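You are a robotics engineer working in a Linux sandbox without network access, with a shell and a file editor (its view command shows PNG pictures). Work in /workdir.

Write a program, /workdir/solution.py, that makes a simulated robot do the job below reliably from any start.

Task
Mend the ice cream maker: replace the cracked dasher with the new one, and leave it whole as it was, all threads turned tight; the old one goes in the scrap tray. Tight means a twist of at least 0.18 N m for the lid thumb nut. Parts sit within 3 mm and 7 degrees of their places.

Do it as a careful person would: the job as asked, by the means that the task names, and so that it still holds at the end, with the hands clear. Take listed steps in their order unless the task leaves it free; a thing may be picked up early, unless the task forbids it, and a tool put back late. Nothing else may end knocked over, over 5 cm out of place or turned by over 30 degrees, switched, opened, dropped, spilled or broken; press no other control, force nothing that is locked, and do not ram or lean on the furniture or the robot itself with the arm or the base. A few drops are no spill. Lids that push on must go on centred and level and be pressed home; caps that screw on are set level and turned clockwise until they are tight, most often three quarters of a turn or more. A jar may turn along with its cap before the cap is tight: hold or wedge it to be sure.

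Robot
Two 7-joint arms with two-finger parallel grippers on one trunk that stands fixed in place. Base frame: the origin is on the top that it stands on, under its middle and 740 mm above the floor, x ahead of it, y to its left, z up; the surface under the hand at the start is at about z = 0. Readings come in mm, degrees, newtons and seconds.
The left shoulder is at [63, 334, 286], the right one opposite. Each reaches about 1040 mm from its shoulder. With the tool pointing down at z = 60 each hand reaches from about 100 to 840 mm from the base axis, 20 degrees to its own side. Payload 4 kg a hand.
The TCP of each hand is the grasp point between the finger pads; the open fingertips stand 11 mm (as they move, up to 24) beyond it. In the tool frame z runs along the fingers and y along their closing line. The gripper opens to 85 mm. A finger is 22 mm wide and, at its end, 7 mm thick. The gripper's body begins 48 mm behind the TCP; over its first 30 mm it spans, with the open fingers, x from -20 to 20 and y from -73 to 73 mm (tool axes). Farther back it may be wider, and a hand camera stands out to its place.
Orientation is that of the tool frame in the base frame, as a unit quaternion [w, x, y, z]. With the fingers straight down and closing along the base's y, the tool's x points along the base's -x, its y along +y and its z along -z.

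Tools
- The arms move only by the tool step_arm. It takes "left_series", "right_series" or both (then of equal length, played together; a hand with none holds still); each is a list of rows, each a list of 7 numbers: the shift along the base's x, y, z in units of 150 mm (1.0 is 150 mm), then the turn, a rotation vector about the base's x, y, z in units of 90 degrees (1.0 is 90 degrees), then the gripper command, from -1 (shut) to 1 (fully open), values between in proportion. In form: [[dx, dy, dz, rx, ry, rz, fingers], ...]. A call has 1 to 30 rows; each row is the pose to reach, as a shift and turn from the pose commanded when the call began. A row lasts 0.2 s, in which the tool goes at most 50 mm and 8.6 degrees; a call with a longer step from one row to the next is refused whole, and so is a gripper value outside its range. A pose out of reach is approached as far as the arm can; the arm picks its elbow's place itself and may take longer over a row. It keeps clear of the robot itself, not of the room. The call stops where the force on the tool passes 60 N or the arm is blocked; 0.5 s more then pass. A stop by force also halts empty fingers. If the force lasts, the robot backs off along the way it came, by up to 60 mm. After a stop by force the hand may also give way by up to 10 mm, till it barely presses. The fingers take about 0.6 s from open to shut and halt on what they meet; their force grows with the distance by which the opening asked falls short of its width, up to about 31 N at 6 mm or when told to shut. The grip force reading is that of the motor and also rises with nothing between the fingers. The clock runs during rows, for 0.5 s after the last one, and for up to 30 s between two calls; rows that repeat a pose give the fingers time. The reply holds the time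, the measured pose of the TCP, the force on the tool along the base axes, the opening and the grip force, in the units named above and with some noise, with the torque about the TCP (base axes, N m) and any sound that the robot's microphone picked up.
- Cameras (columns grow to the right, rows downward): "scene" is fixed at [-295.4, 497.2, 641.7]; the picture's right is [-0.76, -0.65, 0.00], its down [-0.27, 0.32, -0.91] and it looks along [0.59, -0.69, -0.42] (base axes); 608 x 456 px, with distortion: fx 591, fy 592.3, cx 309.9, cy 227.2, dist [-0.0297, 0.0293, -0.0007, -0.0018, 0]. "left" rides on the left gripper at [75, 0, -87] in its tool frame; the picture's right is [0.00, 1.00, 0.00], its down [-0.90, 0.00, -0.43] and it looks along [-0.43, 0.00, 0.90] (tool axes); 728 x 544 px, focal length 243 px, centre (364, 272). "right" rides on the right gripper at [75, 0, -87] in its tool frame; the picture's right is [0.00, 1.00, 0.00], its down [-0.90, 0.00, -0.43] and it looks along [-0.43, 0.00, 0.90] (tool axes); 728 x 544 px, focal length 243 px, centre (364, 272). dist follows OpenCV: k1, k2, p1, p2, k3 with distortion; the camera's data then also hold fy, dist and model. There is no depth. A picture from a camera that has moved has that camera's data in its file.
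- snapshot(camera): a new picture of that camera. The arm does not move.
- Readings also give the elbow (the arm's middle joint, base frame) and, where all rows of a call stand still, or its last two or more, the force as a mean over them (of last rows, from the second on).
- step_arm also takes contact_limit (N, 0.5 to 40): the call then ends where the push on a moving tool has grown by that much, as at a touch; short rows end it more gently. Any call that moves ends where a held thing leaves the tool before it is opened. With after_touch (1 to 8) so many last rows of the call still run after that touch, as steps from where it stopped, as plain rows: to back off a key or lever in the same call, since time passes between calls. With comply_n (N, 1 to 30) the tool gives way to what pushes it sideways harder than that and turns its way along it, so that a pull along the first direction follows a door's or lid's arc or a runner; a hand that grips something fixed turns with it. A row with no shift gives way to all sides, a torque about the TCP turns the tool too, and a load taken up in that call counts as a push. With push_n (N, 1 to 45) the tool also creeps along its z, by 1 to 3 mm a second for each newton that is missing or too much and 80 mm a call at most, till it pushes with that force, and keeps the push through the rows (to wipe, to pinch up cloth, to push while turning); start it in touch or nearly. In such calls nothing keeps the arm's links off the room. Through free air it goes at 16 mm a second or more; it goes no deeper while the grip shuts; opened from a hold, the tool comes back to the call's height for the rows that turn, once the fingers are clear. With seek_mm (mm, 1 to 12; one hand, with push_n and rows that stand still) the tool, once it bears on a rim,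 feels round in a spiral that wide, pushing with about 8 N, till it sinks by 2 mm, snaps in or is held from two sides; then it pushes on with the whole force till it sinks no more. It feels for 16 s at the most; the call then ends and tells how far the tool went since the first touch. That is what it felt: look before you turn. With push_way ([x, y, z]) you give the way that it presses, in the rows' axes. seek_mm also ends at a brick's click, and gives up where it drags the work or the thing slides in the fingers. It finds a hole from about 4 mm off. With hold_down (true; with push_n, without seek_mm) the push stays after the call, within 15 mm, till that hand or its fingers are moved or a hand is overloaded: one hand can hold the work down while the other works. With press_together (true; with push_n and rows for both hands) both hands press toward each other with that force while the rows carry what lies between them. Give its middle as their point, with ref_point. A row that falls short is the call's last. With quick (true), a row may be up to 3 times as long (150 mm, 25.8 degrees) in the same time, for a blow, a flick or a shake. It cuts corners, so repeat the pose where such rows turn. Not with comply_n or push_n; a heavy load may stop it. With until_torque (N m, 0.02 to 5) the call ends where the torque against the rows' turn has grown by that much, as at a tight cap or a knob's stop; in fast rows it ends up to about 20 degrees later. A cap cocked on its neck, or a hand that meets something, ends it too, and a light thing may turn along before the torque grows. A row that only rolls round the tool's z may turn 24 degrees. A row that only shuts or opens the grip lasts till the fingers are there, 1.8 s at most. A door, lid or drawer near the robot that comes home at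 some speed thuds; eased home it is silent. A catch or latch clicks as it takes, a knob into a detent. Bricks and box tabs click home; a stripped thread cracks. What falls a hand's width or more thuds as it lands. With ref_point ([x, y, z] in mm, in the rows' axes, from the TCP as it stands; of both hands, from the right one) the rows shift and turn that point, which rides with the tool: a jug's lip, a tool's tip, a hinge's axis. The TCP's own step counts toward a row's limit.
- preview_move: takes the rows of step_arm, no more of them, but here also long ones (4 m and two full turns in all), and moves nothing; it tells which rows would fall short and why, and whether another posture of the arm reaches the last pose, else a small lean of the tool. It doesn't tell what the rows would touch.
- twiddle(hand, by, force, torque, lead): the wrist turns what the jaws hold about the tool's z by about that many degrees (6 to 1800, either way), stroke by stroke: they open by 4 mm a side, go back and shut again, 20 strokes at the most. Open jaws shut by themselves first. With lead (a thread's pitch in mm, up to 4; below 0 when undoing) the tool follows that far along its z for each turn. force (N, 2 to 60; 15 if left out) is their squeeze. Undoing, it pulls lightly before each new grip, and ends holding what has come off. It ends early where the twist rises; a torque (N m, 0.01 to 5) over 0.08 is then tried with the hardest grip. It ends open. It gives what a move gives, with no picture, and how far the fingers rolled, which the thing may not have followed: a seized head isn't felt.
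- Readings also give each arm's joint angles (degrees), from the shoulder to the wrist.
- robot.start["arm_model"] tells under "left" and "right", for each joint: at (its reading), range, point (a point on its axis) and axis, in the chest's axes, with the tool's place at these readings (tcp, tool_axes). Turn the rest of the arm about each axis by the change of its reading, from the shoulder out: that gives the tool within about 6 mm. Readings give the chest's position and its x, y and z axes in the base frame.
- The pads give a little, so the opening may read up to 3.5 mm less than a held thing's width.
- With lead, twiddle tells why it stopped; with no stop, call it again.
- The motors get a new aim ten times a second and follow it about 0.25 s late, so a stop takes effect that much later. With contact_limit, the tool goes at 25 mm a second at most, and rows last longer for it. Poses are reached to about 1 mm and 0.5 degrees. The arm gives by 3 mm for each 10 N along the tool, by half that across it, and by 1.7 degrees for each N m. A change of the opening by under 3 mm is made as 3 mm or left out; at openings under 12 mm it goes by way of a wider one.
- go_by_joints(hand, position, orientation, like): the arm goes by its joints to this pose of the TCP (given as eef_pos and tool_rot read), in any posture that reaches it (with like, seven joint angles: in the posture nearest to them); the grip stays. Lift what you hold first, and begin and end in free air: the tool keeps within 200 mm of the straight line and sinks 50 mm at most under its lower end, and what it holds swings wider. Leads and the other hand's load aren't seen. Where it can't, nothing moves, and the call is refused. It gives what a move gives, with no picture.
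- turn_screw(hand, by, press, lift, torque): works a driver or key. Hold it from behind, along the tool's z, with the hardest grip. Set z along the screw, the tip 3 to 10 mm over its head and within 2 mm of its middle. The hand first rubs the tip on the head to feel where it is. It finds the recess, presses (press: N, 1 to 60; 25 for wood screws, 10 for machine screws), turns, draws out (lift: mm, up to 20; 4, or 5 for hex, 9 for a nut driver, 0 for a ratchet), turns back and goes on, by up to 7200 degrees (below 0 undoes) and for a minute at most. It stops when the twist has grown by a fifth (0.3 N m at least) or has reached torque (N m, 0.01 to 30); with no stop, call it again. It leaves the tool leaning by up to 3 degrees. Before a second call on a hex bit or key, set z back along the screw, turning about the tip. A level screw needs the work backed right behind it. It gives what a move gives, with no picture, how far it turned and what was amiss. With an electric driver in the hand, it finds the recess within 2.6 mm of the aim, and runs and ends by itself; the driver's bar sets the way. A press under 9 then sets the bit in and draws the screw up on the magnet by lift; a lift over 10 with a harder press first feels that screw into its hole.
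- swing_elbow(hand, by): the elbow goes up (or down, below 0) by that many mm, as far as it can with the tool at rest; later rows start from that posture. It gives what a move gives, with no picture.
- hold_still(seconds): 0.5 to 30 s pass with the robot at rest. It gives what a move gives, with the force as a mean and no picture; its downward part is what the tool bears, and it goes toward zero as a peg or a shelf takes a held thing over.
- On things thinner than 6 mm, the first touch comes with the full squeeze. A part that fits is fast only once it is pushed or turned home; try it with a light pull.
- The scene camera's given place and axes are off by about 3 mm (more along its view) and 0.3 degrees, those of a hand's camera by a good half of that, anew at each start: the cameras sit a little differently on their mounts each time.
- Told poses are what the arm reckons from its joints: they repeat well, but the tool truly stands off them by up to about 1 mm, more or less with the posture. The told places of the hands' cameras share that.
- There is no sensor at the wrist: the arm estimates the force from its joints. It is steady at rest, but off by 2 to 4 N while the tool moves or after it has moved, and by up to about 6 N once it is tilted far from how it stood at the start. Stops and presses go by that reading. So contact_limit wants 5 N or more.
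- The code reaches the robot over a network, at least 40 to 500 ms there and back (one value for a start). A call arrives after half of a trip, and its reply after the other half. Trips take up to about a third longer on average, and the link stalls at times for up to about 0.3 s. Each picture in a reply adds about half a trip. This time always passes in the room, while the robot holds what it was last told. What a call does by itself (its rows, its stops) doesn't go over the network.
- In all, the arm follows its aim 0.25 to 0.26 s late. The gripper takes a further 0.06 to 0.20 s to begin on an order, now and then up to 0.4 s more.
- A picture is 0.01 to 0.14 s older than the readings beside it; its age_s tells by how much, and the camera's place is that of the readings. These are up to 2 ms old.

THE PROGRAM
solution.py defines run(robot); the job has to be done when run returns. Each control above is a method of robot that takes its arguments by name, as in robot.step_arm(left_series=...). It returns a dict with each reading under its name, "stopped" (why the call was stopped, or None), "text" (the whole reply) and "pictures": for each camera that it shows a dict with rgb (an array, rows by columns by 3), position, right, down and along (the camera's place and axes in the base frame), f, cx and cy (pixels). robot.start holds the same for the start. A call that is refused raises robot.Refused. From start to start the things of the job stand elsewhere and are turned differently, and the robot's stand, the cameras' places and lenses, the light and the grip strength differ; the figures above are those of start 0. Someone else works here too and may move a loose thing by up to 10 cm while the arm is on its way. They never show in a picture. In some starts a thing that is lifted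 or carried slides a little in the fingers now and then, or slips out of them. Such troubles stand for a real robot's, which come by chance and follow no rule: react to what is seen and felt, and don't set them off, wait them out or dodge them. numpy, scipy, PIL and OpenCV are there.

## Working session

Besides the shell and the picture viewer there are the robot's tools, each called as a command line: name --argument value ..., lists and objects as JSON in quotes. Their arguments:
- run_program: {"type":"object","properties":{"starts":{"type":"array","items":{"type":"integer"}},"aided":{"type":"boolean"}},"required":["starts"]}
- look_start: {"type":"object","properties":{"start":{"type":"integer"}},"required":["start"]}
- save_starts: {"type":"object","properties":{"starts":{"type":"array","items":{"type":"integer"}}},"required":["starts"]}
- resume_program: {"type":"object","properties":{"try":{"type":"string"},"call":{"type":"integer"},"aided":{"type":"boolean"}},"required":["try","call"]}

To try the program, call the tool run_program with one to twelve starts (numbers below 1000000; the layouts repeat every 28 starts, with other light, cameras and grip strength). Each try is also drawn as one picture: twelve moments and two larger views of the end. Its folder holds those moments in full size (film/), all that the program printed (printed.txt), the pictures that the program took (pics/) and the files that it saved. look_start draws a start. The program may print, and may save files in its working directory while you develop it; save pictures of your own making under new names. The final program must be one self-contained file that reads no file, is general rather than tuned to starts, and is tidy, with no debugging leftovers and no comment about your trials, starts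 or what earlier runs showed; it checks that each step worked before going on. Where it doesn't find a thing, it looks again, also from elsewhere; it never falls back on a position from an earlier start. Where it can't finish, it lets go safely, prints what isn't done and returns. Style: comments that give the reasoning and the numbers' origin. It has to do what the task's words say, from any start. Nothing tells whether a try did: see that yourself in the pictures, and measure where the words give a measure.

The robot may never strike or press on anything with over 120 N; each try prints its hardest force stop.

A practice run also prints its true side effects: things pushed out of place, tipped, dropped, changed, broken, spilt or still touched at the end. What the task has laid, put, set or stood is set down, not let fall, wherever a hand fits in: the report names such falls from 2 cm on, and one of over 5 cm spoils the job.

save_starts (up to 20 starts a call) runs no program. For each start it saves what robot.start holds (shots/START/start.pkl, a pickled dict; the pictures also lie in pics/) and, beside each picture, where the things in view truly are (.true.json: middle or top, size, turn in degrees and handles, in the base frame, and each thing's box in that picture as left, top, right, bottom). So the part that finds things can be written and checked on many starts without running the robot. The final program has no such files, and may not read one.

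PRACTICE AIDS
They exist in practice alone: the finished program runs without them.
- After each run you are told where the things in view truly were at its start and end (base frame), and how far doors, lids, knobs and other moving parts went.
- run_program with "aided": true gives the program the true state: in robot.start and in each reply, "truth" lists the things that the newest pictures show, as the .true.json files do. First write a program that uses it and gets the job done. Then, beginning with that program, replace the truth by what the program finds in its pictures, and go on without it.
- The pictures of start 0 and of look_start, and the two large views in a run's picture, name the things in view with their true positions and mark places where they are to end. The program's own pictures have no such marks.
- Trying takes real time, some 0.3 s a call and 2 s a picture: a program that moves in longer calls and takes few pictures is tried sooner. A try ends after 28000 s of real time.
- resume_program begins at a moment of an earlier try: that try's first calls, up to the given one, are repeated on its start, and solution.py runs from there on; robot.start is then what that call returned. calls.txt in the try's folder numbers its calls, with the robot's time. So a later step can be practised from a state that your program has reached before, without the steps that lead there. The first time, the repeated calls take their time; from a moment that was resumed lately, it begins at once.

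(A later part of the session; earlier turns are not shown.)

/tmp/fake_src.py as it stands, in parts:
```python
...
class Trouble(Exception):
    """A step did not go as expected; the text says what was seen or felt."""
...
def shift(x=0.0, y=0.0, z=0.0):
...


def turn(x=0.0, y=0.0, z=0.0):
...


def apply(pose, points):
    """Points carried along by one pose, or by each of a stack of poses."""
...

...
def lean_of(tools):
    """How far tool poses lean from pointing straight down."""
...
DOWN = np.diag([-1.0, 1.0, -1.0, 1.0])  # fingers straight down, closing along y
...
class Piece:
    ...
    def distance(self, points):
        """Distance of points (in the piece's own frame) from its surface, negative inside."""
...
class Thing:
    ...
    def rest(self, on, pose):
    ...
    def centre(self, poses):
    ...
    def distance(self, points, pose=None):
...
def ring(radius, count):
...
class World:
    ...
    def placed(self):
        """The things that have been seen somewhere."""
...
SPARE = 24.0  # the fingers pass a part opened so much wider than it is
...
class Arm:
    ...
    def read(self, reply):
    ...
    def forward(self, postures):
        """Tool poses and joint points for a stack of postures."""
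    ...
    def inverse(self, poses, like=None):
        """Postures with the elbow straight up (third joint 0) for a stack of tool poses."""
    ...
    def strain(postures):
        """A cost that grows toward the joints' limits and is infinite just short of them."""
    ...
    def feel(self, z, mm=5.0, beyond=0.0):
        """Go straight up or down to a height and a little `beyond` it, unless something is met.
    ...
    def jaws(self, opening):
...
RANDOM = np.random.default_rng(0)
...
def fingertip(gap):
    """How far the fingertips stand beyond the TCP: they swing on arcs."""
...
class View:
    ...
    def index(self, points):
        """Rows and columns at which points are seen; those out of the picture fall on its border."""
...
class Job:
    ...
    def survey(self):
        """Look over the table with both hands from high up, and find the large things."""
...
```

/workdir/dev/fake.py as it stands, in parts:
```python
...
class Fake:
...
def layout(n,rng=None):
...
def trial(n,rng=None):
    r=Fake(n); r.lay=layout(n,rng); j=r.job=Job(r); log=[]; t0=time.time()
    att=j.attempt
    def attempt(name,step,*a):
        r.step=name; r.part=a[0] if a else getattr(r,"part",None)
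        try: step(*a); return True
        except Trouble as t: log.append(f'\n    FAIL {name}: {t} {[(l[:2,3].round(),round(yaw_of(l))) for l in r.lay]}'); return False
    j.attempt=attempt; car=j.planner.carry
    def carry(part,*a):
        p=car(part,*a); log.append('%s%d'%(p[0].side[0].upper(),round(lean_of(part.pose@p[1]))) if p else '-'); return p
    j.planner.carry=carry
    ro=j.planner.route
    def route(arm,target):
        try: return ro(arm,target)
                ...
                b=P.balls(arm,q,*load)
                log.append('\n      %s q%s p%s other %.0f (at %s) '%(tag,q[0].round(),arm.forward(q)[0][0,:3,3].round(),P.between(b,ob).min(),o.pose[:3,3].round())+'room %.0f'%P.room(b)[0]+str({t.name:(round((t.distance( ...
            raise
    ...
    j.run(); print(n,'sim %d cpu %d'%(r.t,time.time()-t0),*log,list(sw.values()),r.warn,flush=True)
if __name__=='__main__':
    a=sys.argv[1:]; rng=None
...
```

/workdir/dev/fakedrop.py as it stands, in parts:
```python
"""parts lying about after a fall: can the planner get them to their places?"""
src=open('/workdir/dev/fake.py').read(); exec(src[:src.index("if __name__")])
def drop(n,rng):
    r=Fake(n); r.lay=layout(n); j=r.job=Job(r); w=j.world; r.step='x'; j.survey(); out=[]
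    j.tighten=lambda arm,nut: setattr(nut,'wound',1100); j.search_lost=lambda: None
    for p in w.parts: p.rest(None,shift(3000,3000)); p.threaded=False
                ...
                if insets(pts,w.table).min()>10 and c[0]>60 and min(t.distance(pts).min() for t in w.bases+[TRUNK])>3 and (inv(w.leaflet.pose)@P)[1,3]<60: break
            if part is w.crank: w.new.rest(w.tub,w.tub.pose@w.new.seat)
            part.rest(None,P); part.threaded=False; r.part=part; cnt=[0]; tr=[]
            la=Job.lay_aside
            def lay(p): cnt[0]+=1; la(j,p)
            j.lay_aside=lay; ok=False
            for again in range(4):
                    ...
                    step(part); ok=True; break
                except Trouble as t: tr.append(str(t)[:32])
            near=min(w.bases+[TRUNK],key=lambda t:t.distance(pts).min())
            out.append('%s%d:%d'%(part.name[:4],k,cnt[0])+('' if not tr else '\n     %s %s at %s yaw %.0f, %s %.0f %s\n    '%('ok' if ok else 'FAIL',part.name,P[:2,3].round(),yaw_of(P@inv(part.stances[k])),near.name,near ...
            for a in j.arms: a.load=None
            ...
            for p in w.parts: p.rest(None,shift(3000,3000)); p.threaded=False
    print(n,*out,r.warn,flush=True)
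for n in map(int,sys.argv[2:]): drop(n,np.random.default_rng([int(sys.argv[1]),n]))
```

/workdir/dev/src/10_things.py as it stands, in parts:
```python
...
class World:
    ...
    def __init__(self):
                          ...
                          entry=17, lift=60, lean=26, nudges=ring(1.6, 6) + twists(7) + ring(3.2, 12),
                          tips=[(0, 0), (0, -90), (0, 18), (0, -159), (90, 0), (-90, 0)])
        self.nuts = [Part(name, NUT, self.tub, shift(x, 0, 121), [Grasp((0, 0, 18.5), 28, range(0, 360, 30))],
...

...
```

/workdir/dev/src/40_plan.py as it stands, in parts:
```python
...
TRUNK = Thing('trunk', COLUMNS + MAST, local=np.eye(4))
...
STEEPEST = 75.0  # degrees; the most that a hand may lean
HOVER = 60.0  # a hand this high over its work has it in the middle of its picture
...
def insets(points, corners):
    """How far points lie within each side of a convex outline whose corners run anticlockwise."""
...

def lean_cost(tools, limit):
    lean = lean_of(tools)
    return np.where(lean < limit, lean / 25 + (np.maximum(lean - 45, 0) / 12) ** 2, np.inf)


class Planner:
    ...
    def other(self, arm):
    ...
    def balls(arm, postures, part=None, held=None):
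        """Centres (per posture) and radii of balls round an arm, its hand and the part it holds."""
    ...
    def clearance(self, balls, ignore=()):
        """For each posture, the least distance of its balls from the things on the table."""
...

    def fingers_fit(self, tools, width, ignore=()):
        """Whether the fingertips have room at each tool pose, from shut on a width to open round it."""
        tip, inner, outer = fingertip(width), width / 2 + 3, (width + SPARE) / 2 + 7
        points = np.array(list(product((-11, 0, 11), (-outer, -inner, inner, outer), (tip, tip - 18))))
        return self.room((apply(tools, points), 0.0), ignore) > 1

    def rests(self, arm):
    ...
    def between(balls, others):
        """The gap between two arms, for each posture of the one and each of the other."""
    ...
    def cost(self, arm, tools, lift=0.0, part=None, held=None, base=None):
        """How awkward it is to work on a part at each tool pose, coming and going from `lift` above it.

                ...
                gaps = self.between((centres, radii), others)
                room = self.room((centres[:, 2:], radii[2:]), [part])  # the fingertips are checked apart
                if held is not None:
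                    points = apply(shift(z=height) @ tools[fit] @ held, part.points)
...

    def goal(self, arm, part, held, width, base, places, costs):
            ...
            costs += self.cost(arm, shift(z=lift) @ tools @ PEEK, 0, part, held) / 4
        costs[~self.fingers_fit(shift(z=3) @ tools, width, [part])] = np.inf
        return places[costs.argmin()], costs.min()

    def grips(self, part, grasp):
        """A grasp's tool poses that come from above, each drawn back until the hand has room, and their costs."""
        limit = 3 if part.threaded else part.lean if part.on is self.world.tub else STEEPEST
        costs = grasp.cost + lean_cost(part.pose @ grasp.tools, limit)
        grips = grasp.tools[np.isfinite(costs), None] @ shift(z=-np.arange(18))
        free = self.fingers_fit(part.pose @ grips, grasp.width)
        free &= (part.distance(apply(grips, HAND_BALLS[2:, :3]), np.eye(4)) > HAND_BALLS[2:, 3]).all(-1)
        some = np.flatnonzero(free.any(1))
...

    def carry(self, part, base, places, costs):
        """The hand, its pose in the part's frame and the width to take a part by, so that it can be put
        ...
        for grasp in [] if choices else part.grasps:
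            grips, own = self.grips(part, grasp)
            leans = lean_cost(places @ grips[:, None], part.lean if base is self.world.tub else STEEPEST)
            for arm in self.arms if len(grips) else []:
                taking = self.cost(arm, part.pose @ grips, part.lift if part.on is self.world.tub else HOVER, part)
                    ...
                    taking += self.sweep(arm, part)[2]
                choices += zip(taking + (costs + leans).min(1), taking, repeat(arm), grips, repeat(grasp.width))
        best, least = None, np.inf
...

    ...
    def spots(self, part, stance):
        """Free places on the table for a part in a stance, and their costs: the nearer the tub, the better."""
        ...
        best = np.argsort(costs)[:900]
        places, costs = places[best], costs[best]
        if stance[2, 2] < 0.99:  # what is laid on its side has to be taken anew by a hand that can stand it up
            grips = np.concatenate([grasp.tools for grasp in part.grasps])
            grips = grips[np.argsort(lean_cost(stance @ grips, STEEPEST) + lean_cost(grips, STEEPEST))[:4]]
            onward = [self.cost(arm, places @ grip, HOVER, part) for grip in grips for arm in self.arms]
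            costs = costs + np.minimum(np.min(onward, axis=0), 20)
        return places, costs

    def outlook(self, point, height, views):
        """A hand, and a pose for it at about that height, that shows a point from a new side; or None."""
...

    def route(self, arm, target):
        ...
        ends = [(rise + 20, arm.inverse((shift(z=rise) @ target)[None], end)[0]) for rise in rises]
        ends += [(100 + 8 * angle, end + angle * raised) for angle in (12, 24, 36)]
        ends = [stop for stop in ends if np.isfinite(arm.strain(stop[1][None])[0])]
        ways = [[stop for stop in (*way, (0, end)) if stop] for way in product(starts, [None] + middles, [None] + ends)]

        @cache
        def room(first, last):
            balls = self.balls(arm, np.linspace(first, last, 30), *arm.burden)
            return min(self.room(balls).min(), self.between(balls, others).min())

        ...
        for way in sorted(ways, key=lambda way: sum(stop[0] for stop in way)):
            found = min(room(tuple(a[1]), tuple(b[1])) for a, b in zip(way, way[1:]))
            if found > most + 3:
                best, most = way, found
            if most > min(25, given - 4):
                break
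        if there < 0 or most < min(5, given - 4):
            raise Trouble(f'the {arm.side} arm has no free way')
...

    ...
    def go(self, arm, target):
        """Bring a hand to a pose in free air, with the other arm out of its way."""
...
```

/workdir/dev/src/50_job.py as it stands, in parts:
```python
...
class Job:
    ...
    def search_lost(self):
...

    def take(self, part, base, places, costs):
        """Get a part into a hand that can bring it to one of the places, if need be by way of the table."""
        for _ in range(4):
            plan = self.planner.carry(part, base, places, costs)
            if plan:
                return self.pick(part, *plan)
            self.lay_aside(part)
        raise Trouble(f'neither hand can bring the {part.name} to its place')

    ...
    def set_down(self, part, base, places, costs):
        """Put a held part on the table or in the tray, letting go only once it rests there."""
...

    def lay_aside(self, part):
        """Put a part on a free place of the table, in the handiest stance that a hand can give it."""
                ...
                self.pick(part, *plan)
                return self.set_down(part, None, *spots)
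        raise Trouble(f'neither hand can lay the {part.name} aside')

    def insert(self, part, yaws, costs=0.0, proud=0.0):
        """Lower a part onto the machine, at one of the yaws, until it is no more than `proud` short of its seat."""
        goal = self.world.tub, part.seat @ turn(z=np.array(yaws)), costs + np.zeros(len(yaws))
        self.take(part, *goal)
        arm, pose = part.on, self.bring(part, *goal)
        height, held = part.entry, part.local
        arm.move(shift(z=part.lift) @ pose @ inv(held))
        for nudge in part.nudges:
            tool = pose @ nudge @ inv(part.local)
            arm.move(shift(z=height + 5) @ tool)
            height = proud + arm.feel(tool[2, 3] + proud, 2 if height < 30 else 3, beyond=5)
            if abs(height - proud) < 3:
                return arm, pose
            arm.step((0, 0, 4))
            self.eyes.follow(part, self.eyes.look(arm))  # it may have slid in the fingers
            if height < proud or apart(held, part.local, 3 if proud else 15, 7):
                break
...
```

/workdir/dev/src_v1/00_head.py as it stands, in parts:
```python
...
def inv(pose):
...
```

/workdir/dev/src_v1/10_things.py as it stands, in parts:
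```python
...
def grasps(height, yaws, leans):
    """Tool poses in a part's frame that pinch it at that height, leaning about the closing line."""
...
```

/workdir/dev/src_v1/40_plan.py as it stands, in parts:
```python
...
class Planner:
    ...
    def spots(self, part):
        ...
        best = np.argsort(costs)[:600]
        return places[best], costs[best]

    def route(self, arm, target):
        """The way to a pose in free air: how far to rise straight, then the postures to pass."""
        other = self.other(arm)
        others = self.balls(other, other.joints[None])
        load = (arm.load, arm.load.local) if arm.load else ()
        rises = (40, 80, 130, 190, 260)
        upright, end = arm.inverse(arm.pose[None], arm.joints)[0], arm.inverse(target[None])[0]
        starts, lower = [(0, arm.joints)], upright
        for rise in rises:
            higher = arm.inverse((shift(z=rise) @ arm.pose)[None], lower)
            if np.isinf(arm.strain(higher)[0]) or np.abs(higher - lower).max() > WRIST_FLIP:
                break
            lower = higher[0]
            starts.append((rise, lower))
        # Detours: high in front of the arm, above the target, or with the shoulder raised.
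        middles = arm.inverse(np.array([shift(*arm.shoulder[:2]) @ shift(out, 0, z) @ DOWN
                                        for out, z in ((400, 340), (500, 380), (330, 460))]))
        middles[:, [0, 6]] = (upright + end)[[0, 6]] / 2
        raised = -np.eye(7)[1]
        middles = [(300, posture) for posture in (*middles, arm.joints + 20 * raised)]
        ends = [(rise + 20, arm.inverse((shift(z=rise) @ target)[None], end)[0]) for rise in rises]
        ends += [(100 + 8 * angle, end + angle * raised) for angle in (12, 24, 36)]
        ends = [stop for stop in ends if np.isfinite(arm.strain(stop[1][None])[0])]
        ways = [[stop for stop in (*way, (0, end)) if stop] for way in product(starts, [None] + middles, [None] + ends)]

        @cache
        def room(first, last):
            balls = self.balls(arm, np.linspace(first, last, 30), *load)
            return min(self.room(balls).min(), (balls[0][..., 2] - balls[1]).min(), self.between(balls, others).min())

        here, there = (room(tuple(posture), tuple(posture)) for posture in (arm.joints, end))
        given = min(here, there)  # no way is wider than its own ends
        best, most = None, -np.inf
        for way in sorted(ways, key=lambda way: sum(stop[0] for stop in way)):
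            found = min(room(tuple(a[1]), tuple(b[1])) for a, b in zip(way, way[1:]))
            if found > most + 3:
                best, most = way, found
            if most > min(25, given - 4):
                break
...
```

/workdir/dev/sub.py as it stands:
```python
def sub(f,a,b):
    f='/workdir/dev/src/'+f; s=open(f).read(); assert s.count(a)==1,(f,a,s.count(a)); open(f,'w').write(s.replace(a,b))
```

```bash
cd /workdir/dev; python3 - <<'E'
from sub import sub
sub('40_plan.py','''        if stance[2, 2] < 0.99:  # what is laid on its side has to be taken anew by a hand that can stand it up
            grips = np.concatenate([grasp.tools for grasp in part.grasps])
            grips = grips[np.argsort(lean_cost(stance @ grips, STEEPEST) + lean_cost(grips, STEEPEST))[:4]]
            onward = [self.cost(arm, places @ grip, HOVER, part) for grip in grips for arm in self.arms]
            costs = costs + np.minimum(np.min(onward, axis=0), 20)
        return places, costs
''','''        return places, costs + (self.onward(part, stance, places) if stance[2, 2] < 0.9 else 0)

    def onward(self, part, stance, places):
        """What it costs at each place to take a lying part anew and tip it a quarter turn toward upright.

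        For that the hand leans by about 45 degrees one way, and then the other. As it is not known which
        hand and which side up will serve, the place is the better the more of them can do it.
        """
        grips = part.grasps[0].tools
        tools = stance @ grips
        grips = grips[np.argsort(np.abs(lean_of(tools) - 45) + lean_of(grips) / 5 + 100 * np.abs(tools[:, 2, 1]))[:2]]
        return sum(np.minimum(self.cost(arm, places @ grip, HOVER, part), 5) for grip in grips for arm in self.arms) / 2

    def shove(self, part):
        """A hand, a pose for its shut fingers behind a part and a level way to push it into the open; or None."""
        points = apply(part.pose, part.points)
        floor, best, least = max(apply(part.pose, part.corners)[:, 2].min(), 0), None, np.inf
        points[:, 2] = np.maximum(points[:, 2], floor + 10)
        yaw, lean = np.array(list(product(range(0, 360, 30), (0, 20, 40, -20, -40)))).T
        hands = shift(z=floor + 3 + 11 * np.abs(np.sin(np.radians(lean)))) @ turn(z=yaw) @ DOWN @ turn(y=lean)
        hands = hands @ shift(z=-fingertip(0))
        for step in ring(1, 16) if floor < 8 else []:
            way = step[:3, 3]
            room = self.clearance((points + np.arange(0, 61, 15)[:, None, None] * way, 0.0), [part])
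            if room.min() < min(room[0], 10) - 2 or insets(points + 60 * way, self.world.table).min() < 30:
                continue
            backs = np.arange(130, 0, -5)
            starts = shift(*(part.centre(part.pose) - backs[:, None] * way)[:, :2].T) @ hands[:, None]
            backs = backs[np.maximum(self.fingers_fit(starts, 0, self.world.bases).argmin(1) - 1, 0)]
            tools = shift(*(part.centre(part.pose) - backs[:, None] * way)[:, :2].T) @ hands
            for arm in self.arms:
                costs = np.abs(lean) / 40 - min(room[-1], 60) / 15
                for pose in (tools, shift(*70 * way) @ tools):
                    costs = costs + np.where(self.fingers_fit(pose, 0, [part]), self.cost(arm, pose, HOVER, part), np.inf)
                if costs.min() < least:
                    best, least = (arm, tools[costs.argmin()], 70 * way), costs.min()
        return best
''')
sub('50_job.py','''                return self.set_down(part, None, *spots)
        raise Trouble(f'neither hand can lay the {part.name} aside')
''','''                return self.set_down(part, None, *spots)
        self.shove(part)

    def shove(self, part):
        """Push a part that lies too close to something to be gripped into the open, and find it there."""
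        plan = part.on is None and self.planner.shove(part)
        if not plan:
            raise Trouble(f'neither hand can lay the {part.name} aside')
        arm, tool, way = plan
        self.planner.go(arm, shift(z=HOVER) @ tool)
        arm.jaws(0)
        part.lost = True
        if arm.feel(tool[2, 3], 3) < 3:
            arm.step(way, mm=5, contact_limit=10)
            part.local = shift(*(arm.pose - tool)[:2, 3]) @ part.local
            arm.step(-way / 10)
        arm.step((0, 0, HOVER))
        self.search_lost()
''')
s=open('fakedrop.py').read()
s=s.replace("j.search_lost=lambda: None","j.search_lost=lambda: [setattr(p,'lost',False) for p in w.parts]")
s=s.replace("if part is w.crank:","if part in(w.crank,w.lid):")
s=s.replace("j.lay_aside=lay;","j.shove=lambda p:(cnt.__setitem__(0,cnt[0]+100),Job.shove(j,p)); j.lay_aside=lay;")
s=s.replace("tr.append(str(t)[:32])","tr.append(str(t)[:32]+(' '+'<'.join(f.name for f in traceback.extract_tb(t.__traceback__)[::-1][3:6]) if 'free' in str(t) else ''))")
s=s.replace('src=open','import traceback\nsrc=open',1)
s=s.replace("print(n,*out,r.warn,flush=True)","print(n,*[o for o in out if int(o.split(':')[1].split()[0])>2 or '\\n' in o],r.warn,flush=True)")
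open('fakedrop.py','w').write(s)
E
cat > dropall.sh <<'E'
export OMP_NUM_THREADS=1; cd /workdir/dev; (python3 fakedrop.py $1 $(seq 0 2 27) > /tmp/a.txt 2>&1 & sleep 1; python3 fakedrop.py $1 $(seq 1 2 27) > /tmp/b.txt 2>&1; wait); cat /tmp/a.txt /tmp/b.txt | grep -v '^ *\[\]$' | cut -c1-200
E
nproc; time bash dropall.sh 1
```

```text
2
Still running in the background as job /tmp/bash_jobs.1000/4b3e6ae1eef1 (pid 2218).
```

```bash
cat /tmp/bash_jobs.1000/4b3e6ae1eef1/stdout | tr -s ' \n' ' ' | sed 's/ \([0-9]* [a-z][a-z ]*[0-9]:\)/\n\1/g'; cat /tmp/bash_jobs.1000/4b3e6ae1eef1/stderr
```

```text
2
0 crac0:101 []
2 new 1:101 []
4 firs1:404 FAIL first thumb nut at [ 194. -333.] yaw -97, tub 23 ['the right arm has no free way shove<<lambda><lay_aside'] ['LIMIT x left j[4]', 'LIMIT x left j[]', 'LIMIT x left j[4 6]']
6 firs2:16 FAIL first thumb nut at [ 190. -370.] yaw -39, dasher holder 8 ['neither hand can bring the first'] crac0:101 []
8 firs1:102 cran3:5 FAIL crank at [ 478. -349.] yaw 32, leaflet 47 ['the left arm has no free way bring<set_down<lay_aside'] new 1:102 []
10 firs2:12 ok first thumb nut at [413. 0.] yaw -27, scrap tray 54 ['neither hand can bring the first'] cran1:404 FAIL crank at [514. -90.] yaw -69, tub 25 ['the left arm has no free way shove<<lambda><lay_aside'] new 1:102 []
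12 firs2:404 FAIL first thumb nut at [ 184. -284.] yaw -166, tub 13 ['neither hand can lay the first t'] firs2:404 FAIL first thumb nut at [ 376. -262.] yaw -88, tub 15 ['the left arm has no free way shove<<lambda><lay_aside'] cran5:9 FAIL crank at [ 140. -192.] yaw 169, trunk 58 ['neither hand can bring the crank', 'the right arm has no free way approach<pick<take'] new 0:14 ok new dasher at [ 379. -540.] yaw -93, dasher holder 48 ['neither hand can bring the new d']
14 firs1:103 cran5:3 ok crank at [474. -29.] yaw -175, tub 19 ['the left arm has no free way bring<insert<fit']
16 cran4:404 FAIL crank at [ 158. -211.] yaw -113, tub 26 ['neither hand can lay the crank a'] new 1:404 FAIL new dasher at [225. -21.] yaw 84, trunk 10 ['neither hand can lay the new das'] crac1:404 FAIL cracked dasher at [177. -38.] yaw 118, tub 5 ['neither hand can lay the cracked'] crac1:404 FAIL cracked dasher at [ 163. -116.] yaw 25, tub 4 ['neither hand can lay the cracked']
18 cran4:14 ok crank at [ 338. -440.] yaw 156, dasher holder 24 ['neither hand can bring the crank'] new 0:1 FAIL new dasher at [ 121. -107.] yaw 17, tub 40 ['the left arm has no free way bring<insert<fit']
20 crac1:707 FAIL cracked dasher at [883. 398.] yaw -172, scrap tray 135 ['neither hand can lay the cracked'] ['LIMIT x left j[4]', 'LIMIT x right j[4]', 'LIMIT x right j[]']
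22 firs0:404 FAIL first thumb nut at [ 133. -187.] yaw -140, tub 4 ['neither hand can lay the first t'] 24 []
26 firs2:5 ok first thumb nut at [397. 17.] yaw 67, leaflet 26 ['neither hand can bring the first'] cran4:4 FAIL crank at [187. 47.] yaw -176, trunk 74 ['the right arm has no free way bring<set_down<lay_aside'] new 0:0 ok new dasher at [164. 17.] yaw -171, trunk 52 ['the right arm has no free way bring<insert<fit']
1 cran1:404 FAIL crank at [ 480. -404.] yaw 162, leaflet 15 ['the right arm has no free way shove<<lambda><lay_aside'] lid0:101 []
3 new 1:1 FAIL new dasher at [ 135. -201.] yaw 16, trunk 37 ['the left arm has no free way bring<insert<fit'] crac0:101 []
5 firs2:5 FAIL first thumb nut at [215. -63.] yaw 166, tub 33 ['the left arm has no free way approach<pick<lay_aside'] cran3:5 ok crank at [ 283. -314.] yaw 63, dasher holder 33 ['the left arm has no free way bring<set_down<lay_aside'] new 1:9 ok new dasher at [ 61. -100.] yaw -116, tub 22 ['neither hand can bring the new d'] crac1:102 ['LIMIT x left j[4]', 'LIMIT x left j[]', 'LIMIT x left j[4 6]']
7 cran3:102 FAIL crank at [545. 122.] yaw 29, scrap tray 44 ['the right arm has no free way approach<pick<take'] cran1:1 FAIL crank at [ 300. -169.] yaw 111, leaflet 26 ['the right arm has no free way approach<pick<take']
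9 firs2:16 FAIL first thumb nut at [333. 46.] yaw -40, tub 38 ['neither hand can bring the first'] cran4:16 FAIL crank at [135. 29.] yaw 6, trunk 57 ['neither hand can bring the crank'] cran4:116 FAIL crank at [243. 95.] yaw -62, tub 53 ['neither hand can bring the crank'] crac1:101 []
11 new 1:10 ok new dasher at [ 570. -692.] yaw -96, leaflet 252 ['neither hand can bring the new d'] new 1:10 ok new dasher at [ 369. -653.] yaw -25, tub 53 ['neither hand can bring the new d'] crac0:404 FAIL cracked dasher at [ 607. -421.] yaw 41, leaflet 8 ['neither hand can lay the cracked']
13 firs2:3 ok first thumb nut at [ 346. -217.] yaw 14, tub 50 ['the right arm has no free way bring<set_down<lay_aside'] new 0:0 ok new dasher at [ 398. -205.] yaw -14, tub 69 ['the right arm has no free way bring<insert<fit']
15 firs2:11 ok first thumb nut at [144. -96.] yaw -122, tub 40 ['neither hand can bring the first'] new 1:102 crac1:101 []
17 firs2:11 ok first thumb nut at [328. -32.] yaw -17, tub 51 ['neither hand can bring the first'] 19 []
21 firs2:112 ok first thumb nut at [482. 131.] yaw 49, tub 11 ['neither hand can bring the first'] crac0:808 FAIL cracked dasher at [803. 234.] yaw 149, scrap tray 163 ['neither hand can bring the crack', 'neither hand can lay the cracked']
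23 firs2:16 FAIL first thumb nut at [210. 203.] yaw 149, trunk 131 ['neither hand can bring the first']
25 firs1:404 FAIL first thumb nut at [ 311. -114.] yaw -73, tub 26 ['neither hand can lay the first t'] firs1:505 FAIL first thumb nut at [ 173. -110.] yaw -159, tub 19 ['neither hand can lay the first t'] cran1:404 FAIL crank at [ 188. -302.] yaw -37, tub 22 ['neither hand can lay the crank a'] cran2:404 FAIL crank at [ 131. -250.] yaw -89, tub 20 ['neither hand can lay the crank a'] new 0:13 ok new dasher at [ 342. -401.] yaw -159, tub 13 ['neither hand can bring the new d']
27 firs2:3 firs2:3 new 1:101 [] 
real	12m37.549s
user	21m21.176s
sys	0m10.021s
```

```bash
cd /workdir/dev; cat > fakeone.py <<'E'
"""one lying part: fakeone.py layout part stance x y yaw"""
import traceback
src=open('/workdir/dev/fake.py').read(); exec(src[:src.index("if __name__")])
def setup(n,name,k,x,y,yaw):
    r=Fake(n); r.lay=layout(n); j=r.job=Job(r); w=j.world; r.step='x'; j.survey()
    j.tighten=lambda arm,nut: setattr(nut,'wound',1100); j.search_lost=lambda: [setattr(p,'lost',False) for p in w.parts]
    for p in w.parts: p.rest(None,shift(3000,3000)); p.threaded=False
    part,step={'nut':(w.nuts[0],j.screw_on),'crank':(w.crank,j.crown),'new':(w.new,j.stand),'old':(w.old,j.scrap)}[name]
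    if part is w.crank: w.new.rest(w.tub,w.tub.pose@w.new.seat)
    part.rest(None,shift(x,y)@turn(z=yaw)@part.stances[k]); r.part=part
    return r,j,w,part,step
def one(*a):
    r,j,w,part,step=setup(*a); print('##',a,'tub',w.tub.pose[:2,3])
    pk=j.pick
    def pick(p,arm,grip,width):
        print('  pick',arm.side[0],'at',p.pose[:3,3].round(),'z-axis',p.pose[:3,2].round(1),'lean',lean_of(p.pose@grip).round(),'upright lean',lean_of(grip).round()); pk(p,arm,grip,width)
    j.pick=pick; ro=j.planner.route
    def route(arm,target):
        try: return ro(arm,target)
        except Trouble:
            P=j.planner; o=P.other(arm); ob=P.balls(o,o.joints[None])
            for tag,q in(('from',arm.joints[None]),('to',arm.inverse(target[None]))):
                b=P.balls(arm,q,*arm.burden)
                print('      %s q%s p%s lean %.0f other %.0f '%(tag,q[0].round(),arm.forward(q)[0][0,:3,3].round(),lean_of(arm.forward(q)[0][0]),P.between(b,ob).min())+'room %.0f'%P.room(b)[0]+str({t.name:(round((t.distance(b[0])-b[1]).min()),int((t.distance(b[0])-b[1]).argmin())) for t in j.world.placed()+[TRUNK] if t is not arm.load and (t.distance(b[0])-b[1]).min()<25}))
            raise
    j.planner.route=route
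    try: step(part); print('  done',r.warn)
    except Trouble as t: print('  ',t)
if __name__=='__main__':
    for a in sys.argv[1:]: a=a.split(','); one(int(a[0]),a[1],*map(int,a[2:]))
E
OMP_NUM_THREADS=1 python3 fakeone.py 23,nut,2,210,203,149 9,crank,4,135,29,6 11,new,1,570,-692,-96 8,crank,3,478,-349,32 18,new,0,121,-107,17 26,crank,4,187,47,-176 7,crank,1,300,-169,111 4,nut,1,194,-333,-97 10,crank,1,514,-90,-69 5,nut,2,215,-63,166 2>&1 | cut -c1-190
```

```text
## (23, 'nut', 2, 210, 203, 149) tub [212. -60.]
  pick r at [210. 203.  20.] z-axis [-0.  0. -1.] lean 0.0 upright lean 180.0
  pick r at [160.  90.  20.] z-axis [-0.  0. -1.] lean 0.0 upright lean 180.0
  pick r at [160.  90.  20.] z-axis [-0.  0. -1.] lean 0.0 upright lean 180.0
  pick r at [160.  90.  20.] z-axis [-0.  0. -1.] lean 0.0 upright lean 180.0
   neither hand can bring the first thumb nut to its place
## (9, 'crank', 4, 135, 29, 6) tub [308. -78.]
  pick r at [135.  29.  16.] z-axis [ 0.1 -1.   0. ] lean 0.0 upright lean 90.0
  pick r at [160.  90.  16.] z-axis [ 0. -1.  0.] lean 0.0 upright lean 90.0
  pick r at [160.  90.  16.] z-axis [ 0. -1.  0.] lean 0.0 upright lean 90.0
  pick r at [160.  90.  16.] z-axis [ 0. -1.  0.] lean 0.0 upright lean 90.0
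   neither hand can bring the crank to its place
## (11, 'new', 1, 570, -692, -96) tub [ 369. -401.]
  pick r at [ 570. -692.    5.] z-axis [ 1.  -0.1  0. ] lean 20.0 upright lean 110.0
  pick r at [ 340. -630.    5.] z-axis [-0.7  0.7  0. ] lean 10.0 upright lean 100.0
  pick r at [ 340. -630.    5.] z-axis [-0.7  0.7  0. ] lean 10.0 upright lean 100.0
  pick r at [ 340. -630.    5.] z-axis [-0.7  0.7  0. ] lean 10.0 upright lean 100.0
   neither hand can bring the new dasher to its place
## (8, 'crank', 3, 478, -349, 32) tub [ 405. -223.]
  pick r at [ 478. -349.   25.] z-axis [-0.3 -0.2 -0.9] lean 29.0 upright lean 130.0
  pick l at [ 250. -300.   16.] z-axis [-0.7  0.7  0. ] lean 50.0 upright lean 40.0
      from q[ 90.  48.   0. 108. -67. -36.  30.] p[ 230. -280.   85.] lean 50 other 182 room 37{}
      to q[92. 48.  0. 93. 52. 55. 51.] p[ 240. -180.   87.] lean 40 other 120 room 40{}
   the left arm has no free way
## (18, 'new', 0, 121, -107, 17) tub [ 286. -247.]
  pick l at [ 121. -107.    5.] z-axis [ 0.3 -1.   0. ] lean 20.0 upright lean 110.0
  pick l at [250. -30.   5.] z-axis [-0.7 -0.7  0. ] lean 20.0 upright lean 70.0
      from q[87. 44.  0. 87. 16. 63. 38.] p[ 156. -123.   88.] lean 20 other 78 room 37{}
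      to q[ 89.  27.   0. 122. -57. -50.  27.] p[ 269. -231.  285.] lean 70 other 150 room 49{}
   the left arm has no free way
## (26, 'crank', 4, 187, 47, -176) tub [288. -82.]
  pick r at [187.  47.  16.] z-axis [-0.1  1.   0. ] lean 20.0 upright lean 70.0
      from q[83. 43.  0. 88.  4. 68.  9.] p[132.  84.  92.] lean 20 other 87 room 38{}
      to q[-34.  56.   0. 129.  77. -71.   5.] p[ 532. -303.  100.] lean 70 other 636 room 55{}
   the right arm has no free way
## (7, 'crank', 1, 300, -169, 111) tub [409. 186.]
  pick r at [ 300. -169.   16.] z-axis [ 0.4 -0.9  0. ] lean 40.0 upright lean 130.0
  pick l at [610. 240.  16.] z-axis [0. 1. 0.] lean 70.0 upright lean 20.0
  done []
## (4, 'nut', 1, 194, -333, -97) tub [ 232. -245.]
      from q[ 25.  -1.   0.  92.   0.  89. -25.] p[ 340. -200.  390.] lean 0 other 388 room 101{}
      to q[-51.  33.   0. 139. -34.  46.  -6.] p[ 231. -342.   88.] lean 40 other 633 room 8{'tub': (8, 1)}
   the right arm has no free way
## (10, 'crank', 1, 514, -90, -69) tub [ 439. -168.]
      from q[ 25.  -1.   0.  92.  -0.  89. -25.] p[340. 200. 390.] lean 0 other 388 room 101{}
      to q[ 36.  63.   0.  46. -18.  81. 119.] p[ 513. -117.   89.] lean 20 other 285 room -1{'tub': (4, 1), 'crank': (-1, 0)}
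   the left arm has no free way
## (5, 'nut', 2, 215, -63, 166) tub [ 294. -157.]
  pick l at [215. -63.  20.] z-axis [-0.  0. -1.] lean 20.0 upright lean 160.0
  pick l at [460.  60.  14.] z-axis [-0. -1.  0.] lean 40.0 upright lean 50.0
      from q[ -4.  59.   0. 114.  97. -71.  -8.] p[460.  67.  83.] lean 70 other 464 room 45{}
      to q[51. 62.  0. 60. 24. 91. 32.] p[459.  30.  81.] lean 40 other 172 room 39{}
   the left arm has no free way
```

```bash
cd /workdir/dev; python3 - <<'E'
from sub import sub
s=open('src/40_plan.py').read()
a=s.index('        places, costs = places[best], costs[best]\n'); b=s.index('    def outlook(')
s=s[:a]+'''        return places[best], costs[best]

    def onward(self, part, places, goals):
        """What it costs at each of some places of one stance to take a part anew and bring it to one of the goals."""
        costs = np.full(len(places), 30.0)
        for grasp, goal in product(part.grasps, goals):
            grips, own = self.grips(part, grasp, places[0])
            likely = np.argsort(own + self.bounds(part, grips, *goal))[:6] if len(grips) else []
            for arm, best in product(self.arms, likely):
                cost = own[best] + self.goal(arm, part, inv(grips[best]), grasp.width, *goal)[1]
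                better = costs > cost + 1
                if better.any():
                    taking = self.cost(arm, places[better] @ grips[best], HOVER, part)
                    costs[better] = np.minimum(costs[better], cost + taking)
        return costs

    def shove(self, part):
        """A hand, a pose for its shut fingers behind a part and a level way to push it into the open; or None."""
        points, corners = apply(part.pose, part.points), apply(part.pose, part.corners)
        floor, lift = max(corners[:, 2].min(), 0), corners[:, 2].max() + 40
        points[:, 2] = np.maximum(points[:, 2], floor + 10)
        yaw, lean = np.array(list(product(range(0, 360, 30), range(-45, 46, 15)))).T
        hands = turn(z=yaw) @ DOWN @ turn(y=lean) @ shift(z=-fingertip(0))
        hands[:, :3, 3] += part.centre(part.pose) * (1, 1, 0)
        hands[:, 2, 3] += floor + 3 + 11 * np.abs(hands[:, 2, 0])  # the fingertips' lower corner stays 3 mm up
        best, least = None, np.inf
        for way in np.array(ring(70, 16))[:, :3, 3] if floor < 8 else []:
            room = self.clearance((points + np.linspace(0, 1, 5)[:, None, None] * way, 0.0), [part])
            if room.min() < min(room[0], 10) - 3 or insets(points + way, self.world.table).min() < 30:
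                continue
            starts = shift(*np.outer(way, np.linspace(-2, 0, 30))) @ hands[:, None]
            touching = ~self.fingers_fit(starts, 0, [*self.world.bases, TRUNK])
            tools = starts[np.arange(len(hands)), touching.argmax(1) - 1]
            costs = np.where(touching.any(1), lean_cost(tools, STEEPEST) - min(room[-1], 60) / 10, np.inf)
            for arm in self.arms:
                both = costs + sum(np.where(self.fingers_fit(poses, 0, [part]), self.cost(arm, poses, lift, part), np.inf)
                                   for poses in (tools, shift(*way) @ tools))
                if both.min() < least:
                    best, least = (arm, tools[both.argmin()], lift, way), both.min()
        return best

'''+s[b:]
open('src/40_plan.py','w').write(s)
sub('40_plan.py','''    def grips(self, part, grasp):
        """A grasp's tool poses that come from above, each drawn back until the hand has room, and their costs."""
''','''    def bounds(self, part, grips, base, places, costs):
        """For each grip, the least that it can cost to put a part at one of some places."""
        return (costs + lean_cost(places @ grips[:, None], part.lean if base is self.world.tub else STEEPEST)).min(1)

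    def grips(self, part, grasp, pose):
        """A grasp's tool poses that come from above, each drawn back until the hand has room, and their costs."""
''')
sub('40_plan.py','''        costs = grasp.cost + lean_cost(part.pose @ grasp.tools, limit)
''','''        costs = grasp.cost + lean_cost(pose @ grasp.tools, limit)
''')
sub('40_plan.py','''        free = self.fingers_fit(part.pose @ grips, grasp.width)
''','''        here, part.local = part.local, pose if part.on is None else inv(part.on.pose) @ pose
        free = self.fingers_fit(pose @ grips, grasp.width)
        part.local = here
''')
sub('40_plan.py','''            grips, own = self.grips(part, grasp)
            leans = lean_cost(places @ grips[:, None], part.lean if base is self.world.tub else STEEPEST)
''','''            grips, own = self.grips(part, grasp, part.pose)
            bounds = self.bounds(part, grips, base, places, costs)
''')
sub('40_plan.py','taking + (costs + leans).min(1), taking','taking + bounds, taking')
sub('40_plan.py','''    lean = lean_of(tools)
    return np.where(lean < limit, lean / 25 + (np.maximum(lean - 45, 0) / 12) ** 2, np.inf)
''','''    """What it costs to lean the hand, the more so if one finger is lower than the other."""
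    lean = lean_of(tools)
    return np.where(lean < limit, lean / 25 + (np.maximum(lean - 45, 0) / 12) ** 2 + 5 * np.abs(tools[..., 2, 1]), np.inf)
''')
sub('40_plan.py','''        ends += [(100 + 8 * angle, end + angle * raised) for angle in (12, 24, 36)]
        ends = [stop for stop in ends if np.isfinite(arm.strain(stop[1][None])[0])]
''','''        ends += [(100 + 8 * angle, end + angle * raised) for angle in (12, 24, 36)]
        # If those fail: along the fingers, and by way of chance postures.
        ends += [(700 + back, arm.inverse((target @ shift(z=-back))[None], end)[0]) for back in (60, 130)]
        chance = np.linspace(upright, end, 120) + 15 * raised + RANDOM.normal(0, (25, 15, 0, 20, 30, 30, 30), (120, 7))
        middles += [(1500, posture) for posture in chance[np.isfinite(arm.strain(chance))]]
        ends = [stop for stop in ends if np.isfinite(arm.strain(stop[1][None])[0])]
''')
sub('40_plan.py','''            found = min(room(tuple(a[1]), tuple(b[1])) for a, b in zip(way, way[1:]))
            if found > most + 3:
                best, most = way, found
            if most > min(25, given - 4):
                break
''','''            if most > min(25 if sum(stop[0] for stop in way) < 1500 else 10, given - 4):
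                break
            legs = [(tuple(a[1]), tuple(b[1])) for a, b in zip(way, way[1:])]
            if all(room(*leg) > most + 3 for leg in legs):
                best, most = way, min(room(*leg) for leg in legs)
''')
sub('50_job.py','''    def take(self, part, base, places, costs):
        """Get a part into a hand that can bring it to one of the places, if need be by way of the table."""
        for _ in range(4):
            plan = self.planner.carry(part, base, places, costs)
            if plan:
                return self.pick(part, *plan)
            self.lay_aside(part)
''','''    def take(self, part, *goal):
        """Get a part into a hand that can bring it to a goal, if need be by way of the table."""
        for _ in range(5):
            plan = self.planner.carry(part, *goal)
            if plan:
                return self.pick(part, *plan)
            self.lay_aside(part, goal)
''')
s=open('src/50_job.py').read()
a=s.index('    def lay_aside('); b=s.index('    def shove(')
s=s[:a]+'''    def lay_aside(self, part, *goals):
        """Put a part on a free place of the table, in the handiest stance that a hand can give it.

        If that is not upright, the place is one from which it can go on to a goal or to a handier stance.
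        """
        for stance in part.stances:
            places, costs = self.planner.spots(part, stance)
            goal = None, places, costs + (self.planner.onward(part, places, goals) if stance[2, 2] < 1 else 0)
            plan, goals = self.planner.carry(part, *goal), (*goals, goal)
            if plan:
                self.pick(part, *plan)
                return self.set_down(part, *goal)
        self.shove(part)

'''+s[b:]
open('src/50_job.py','w').write(s)
sub('50_job.py','''        arm, tool, way = plan
        self.planner.go(arm, shift(z=HOVER) @ tool)
''','''        arm, tool, lift, way = plan
        self.planner.go(arm, shift(z=lift) @ tool)
''')
sub('50_job.py','''        arm.step((0, 0, HOVER))
        self.search_lost()
''','''        arm.step((0, 0, lift))
        self.search_lost()
''')
sub('10_things.py','(0, 18), (0, -159), (90, 0), (-90, 0)]','(90, 0), (-90, 0), (0, 18), (0, -159)]')
s=open('fakeone.py').read().replace("    try: step(part);","    t0=time.time()\n    try: step(part);").replace("'  done',r.warn","'  done',r.warn,round(time.time()-t0)"); open('fakeone.py','w').write(s)
E
export OMP_NUM_THREADS=1; python3 fakeone.py 23,nut,2,210,203,149 9,crank,2,135,29,6 11,new,1,570,-692,-96 8,crank,5,478,-349,32 18,new,0,121,-107,17 > /tmp/a.txt 2>&1 & sleep 1; python3 fakeone.py  26,crank,2,187,47,-176 7,crank,1,300,-169,111 4,nut,1,194,-333,-97 10,crank,1,514,-90,-69 5,nut,2,215,-63,166 2>&1 | cut -c1-190; wait; cut -c1-190 /tmp/a.txt
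```

```text
## (26, 'crank', 2, 187, 47, -176) tub [288. -82.]
  pick r at [187.  47.  16.] z-axis [-0.1  1.   0. ] lean 20.0 upright lean 70.0
  pick r at [ 580. -330.    0.] z-axis [0. 0. 1.] lean 0.0 upright lean 0.0
  done [] 3
## (7, 'crank', 1, 300, -169, 111) tub [409. 186.]
  pick r at [ 300. -169.   16.] z-axis [ 0.4 -0.9  0. ] lean 40.0 upright lean 130.0
  pick l at [280. -90.  16.] z-axis [-1.  0.  0.] lean 40.0 upright lean 50.0
  pick l at [640. 330.   0.] z-axis [0. 0. 1.] lean 0.0 upright lean 0.0
  done [] 5
## (4, 'nut', 1, 194, -333, -97) tub [ 232. -245.]
      from q[ 25.  -1.   0.  92.   0.  89. -25.] p[ 340. -200.  390.] lean 0 other 388 room 101{}
      to q[-62.  36.   0. 138. -25.  51.  -4.] p[ 194. -359.   95.] lean 45 other 653 room -6{'tub': (-6, 1)}
   the right arm has no free way
## (10, 'crank', 1, 514, -90, -69) tub [ 439. -168.]
   neither hand can lay the crank aside
## (5, 'nut', 2, 215, -63, 166) tub [ 294. -157.]
  pick r at [215. -63.  20.] z-axis [-0.  0. -1.] lean 20.0 upright lean 160.0
  pick l at [460. 120.  14.] z-axis [0. 1. 0.] lean 40.0 upright lean 50.0
  pick l at [430. -60.   0.] z-axis [0. 0. 1.] lean 0.0 upright lean 0.0
  done [] 6
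## (23, 'nut', 2, 210, 203, 149) tub [212. -60.]
  pick r at [210. 203.  20.] z-axis [-0.  0. -1.] lean 0.0 upright lean 180.0
  pick l at [250. 120.  20.] z-axis [ 0.  0. -1.] lean 20.0 upright lean 160.0
  pick r at [250. 270.  14.] z-axis [-0. -1.  0.] lean 50.0 upright lean 40.0
  pick l at [ 220. -240.    0.] z-axis [0. 0. 1.] lean 0.0 upright lean 0.0
  done [] 13
## (9, 'crank', 2, 135, 29, 6) tub [308. -78.]
  pick r at [135.  29.  16.] z-axis [ 0.1 -1.   0. ] lean 0.0 upright lean 90.0
  pick r at [160. 240.  16.] z-axis [ 0. -1.  0.] lean 50.0 upright lean 40.0
  pick r at [160.   0.   0.] z-axis [0. 0. 1.] lean 0.0 upright lean 0.0
  done [] 10
## (11, 'new', 1, 570, -692, -96) tub [ 369. -401.]
  pick r at [ 570. -692.    5.] z-axis [ 1.  -0.1  0. ] lean 20.0 upright lean 110.0
  pick r at [ 580. -480.    5.] z-axis [-0.7 -0.7 -0. ] lean 30.0 upright lean 60.0
  pick r at [ 369. -401.   18.] z-axis [0. 0. 1.] lean 0.0 upright lean 0.0
  done [] 6
## (8, 'crank', 5, 478, -349, 32) tub [ 405. -223.]
  pick r at [ 478. -349.   25.] z-axis [-0.3 -0.2 -0.9] lean 29.0 upright lean 130.0
  pick l at [190. -60.  16.] z-axis [-0. -1.  0.] lean 40.0 upright lean 50.0
  pick l at [ 220. -240.    0.] z-axis [0. 0. 1.] lean 0.0 upright lean 0.0
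  done [] 6
## (18, 'new', 0, 121, -107, 17) tub [ 286. -247.]
  pick l at [ 121. -107.    5.] z-axis [ 0.3 -1.   0. ] lean 20.0 upright lean 110.0
  pick l at [160. -60.   5.] z-axis [ 1. -0.  0.] lean 30.0 upright lean 60.0
  done [] 4
```

```bash
cd /workdir/dev; python3 - <<'E'
from sub import sub
sub('40_plan.py','''        tip, inner, outer = fingertip(width), width / 2 + 3, (width + SPARE) / 2 + 7
        points = np.array(list(product((-11, 0, 11), (-outer, -inner, inner, outer), (tip, tip - 18))))
        return self.room((apply(tools, points), 0.0), ignore) > 1
''','''        return self.room((apply(tools, finger_points(width)), 0.0), [part]) > 1
''')
sub('40_plan.py','''    def fingers_fit(self, tools, width, ignore=()):
        """Whether the fingertips have room at each tool pose, from shut on a width to open round it."""
''','''    def fingers_fit(self, tools, width, part):
        """Whether the fingertips have room at each tool pose, the part itself aside."""
''')
sub('40_plan.py','''def lean_cost(''','''def finger_points(width):
    """Points on the fingertips, from shut on a width to open round it."""
    tip, inner, outer = fingertip(width), width / 2 + 3, (width + SPARE) / 2 + 7
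    return np.array(list(product((-11, 0, 11), (-outer, -inner, inner, outer), (tip, tip - 18))))


def lean_cost(''')
sub('40_plan.py','''        here, part.local = part.local, pose if part.on is None else inv(part.on.pose) @ pose
        free = self.fingers_fit(pose @ grips, grasp.width)
        part.local = here
''','''        free = self.fingers_fit(pose @ grips, grasp.width, part)
        free &= (part.distance(apply(grips, finger_points(grasp.width)), np.eye(4)) > 1).all(-1)
''')
sub('40_plan.py','width, [part])] = np.inf','width, part)] = np.inf')
sub('40_plan.py','touching = ~self.fingers_fit(starts, 0, [*self.world.bases, TRUNK])','touching = (part.distance(apply(starts, finger_points(0))) < 1).any(-1)')
sub('40_plan.py','self.fingers_fit(poses, 0, [part])','self.fingers_fit(poses, 0, part)')
sub('40_plan.py','''                room = self.room((centres[:, 2:], radii[2:]), [part])  # the fingertips are checked apart
''','''                first = 0 if height else 2  # at work the fingertips are checked apart
                room = self.room((centres[:, first:], radii[first:]), [part])
''')
E
bash dropall.sh 1 > /tmp/drop1.txt 2>&1
```

```text
(no output)
```

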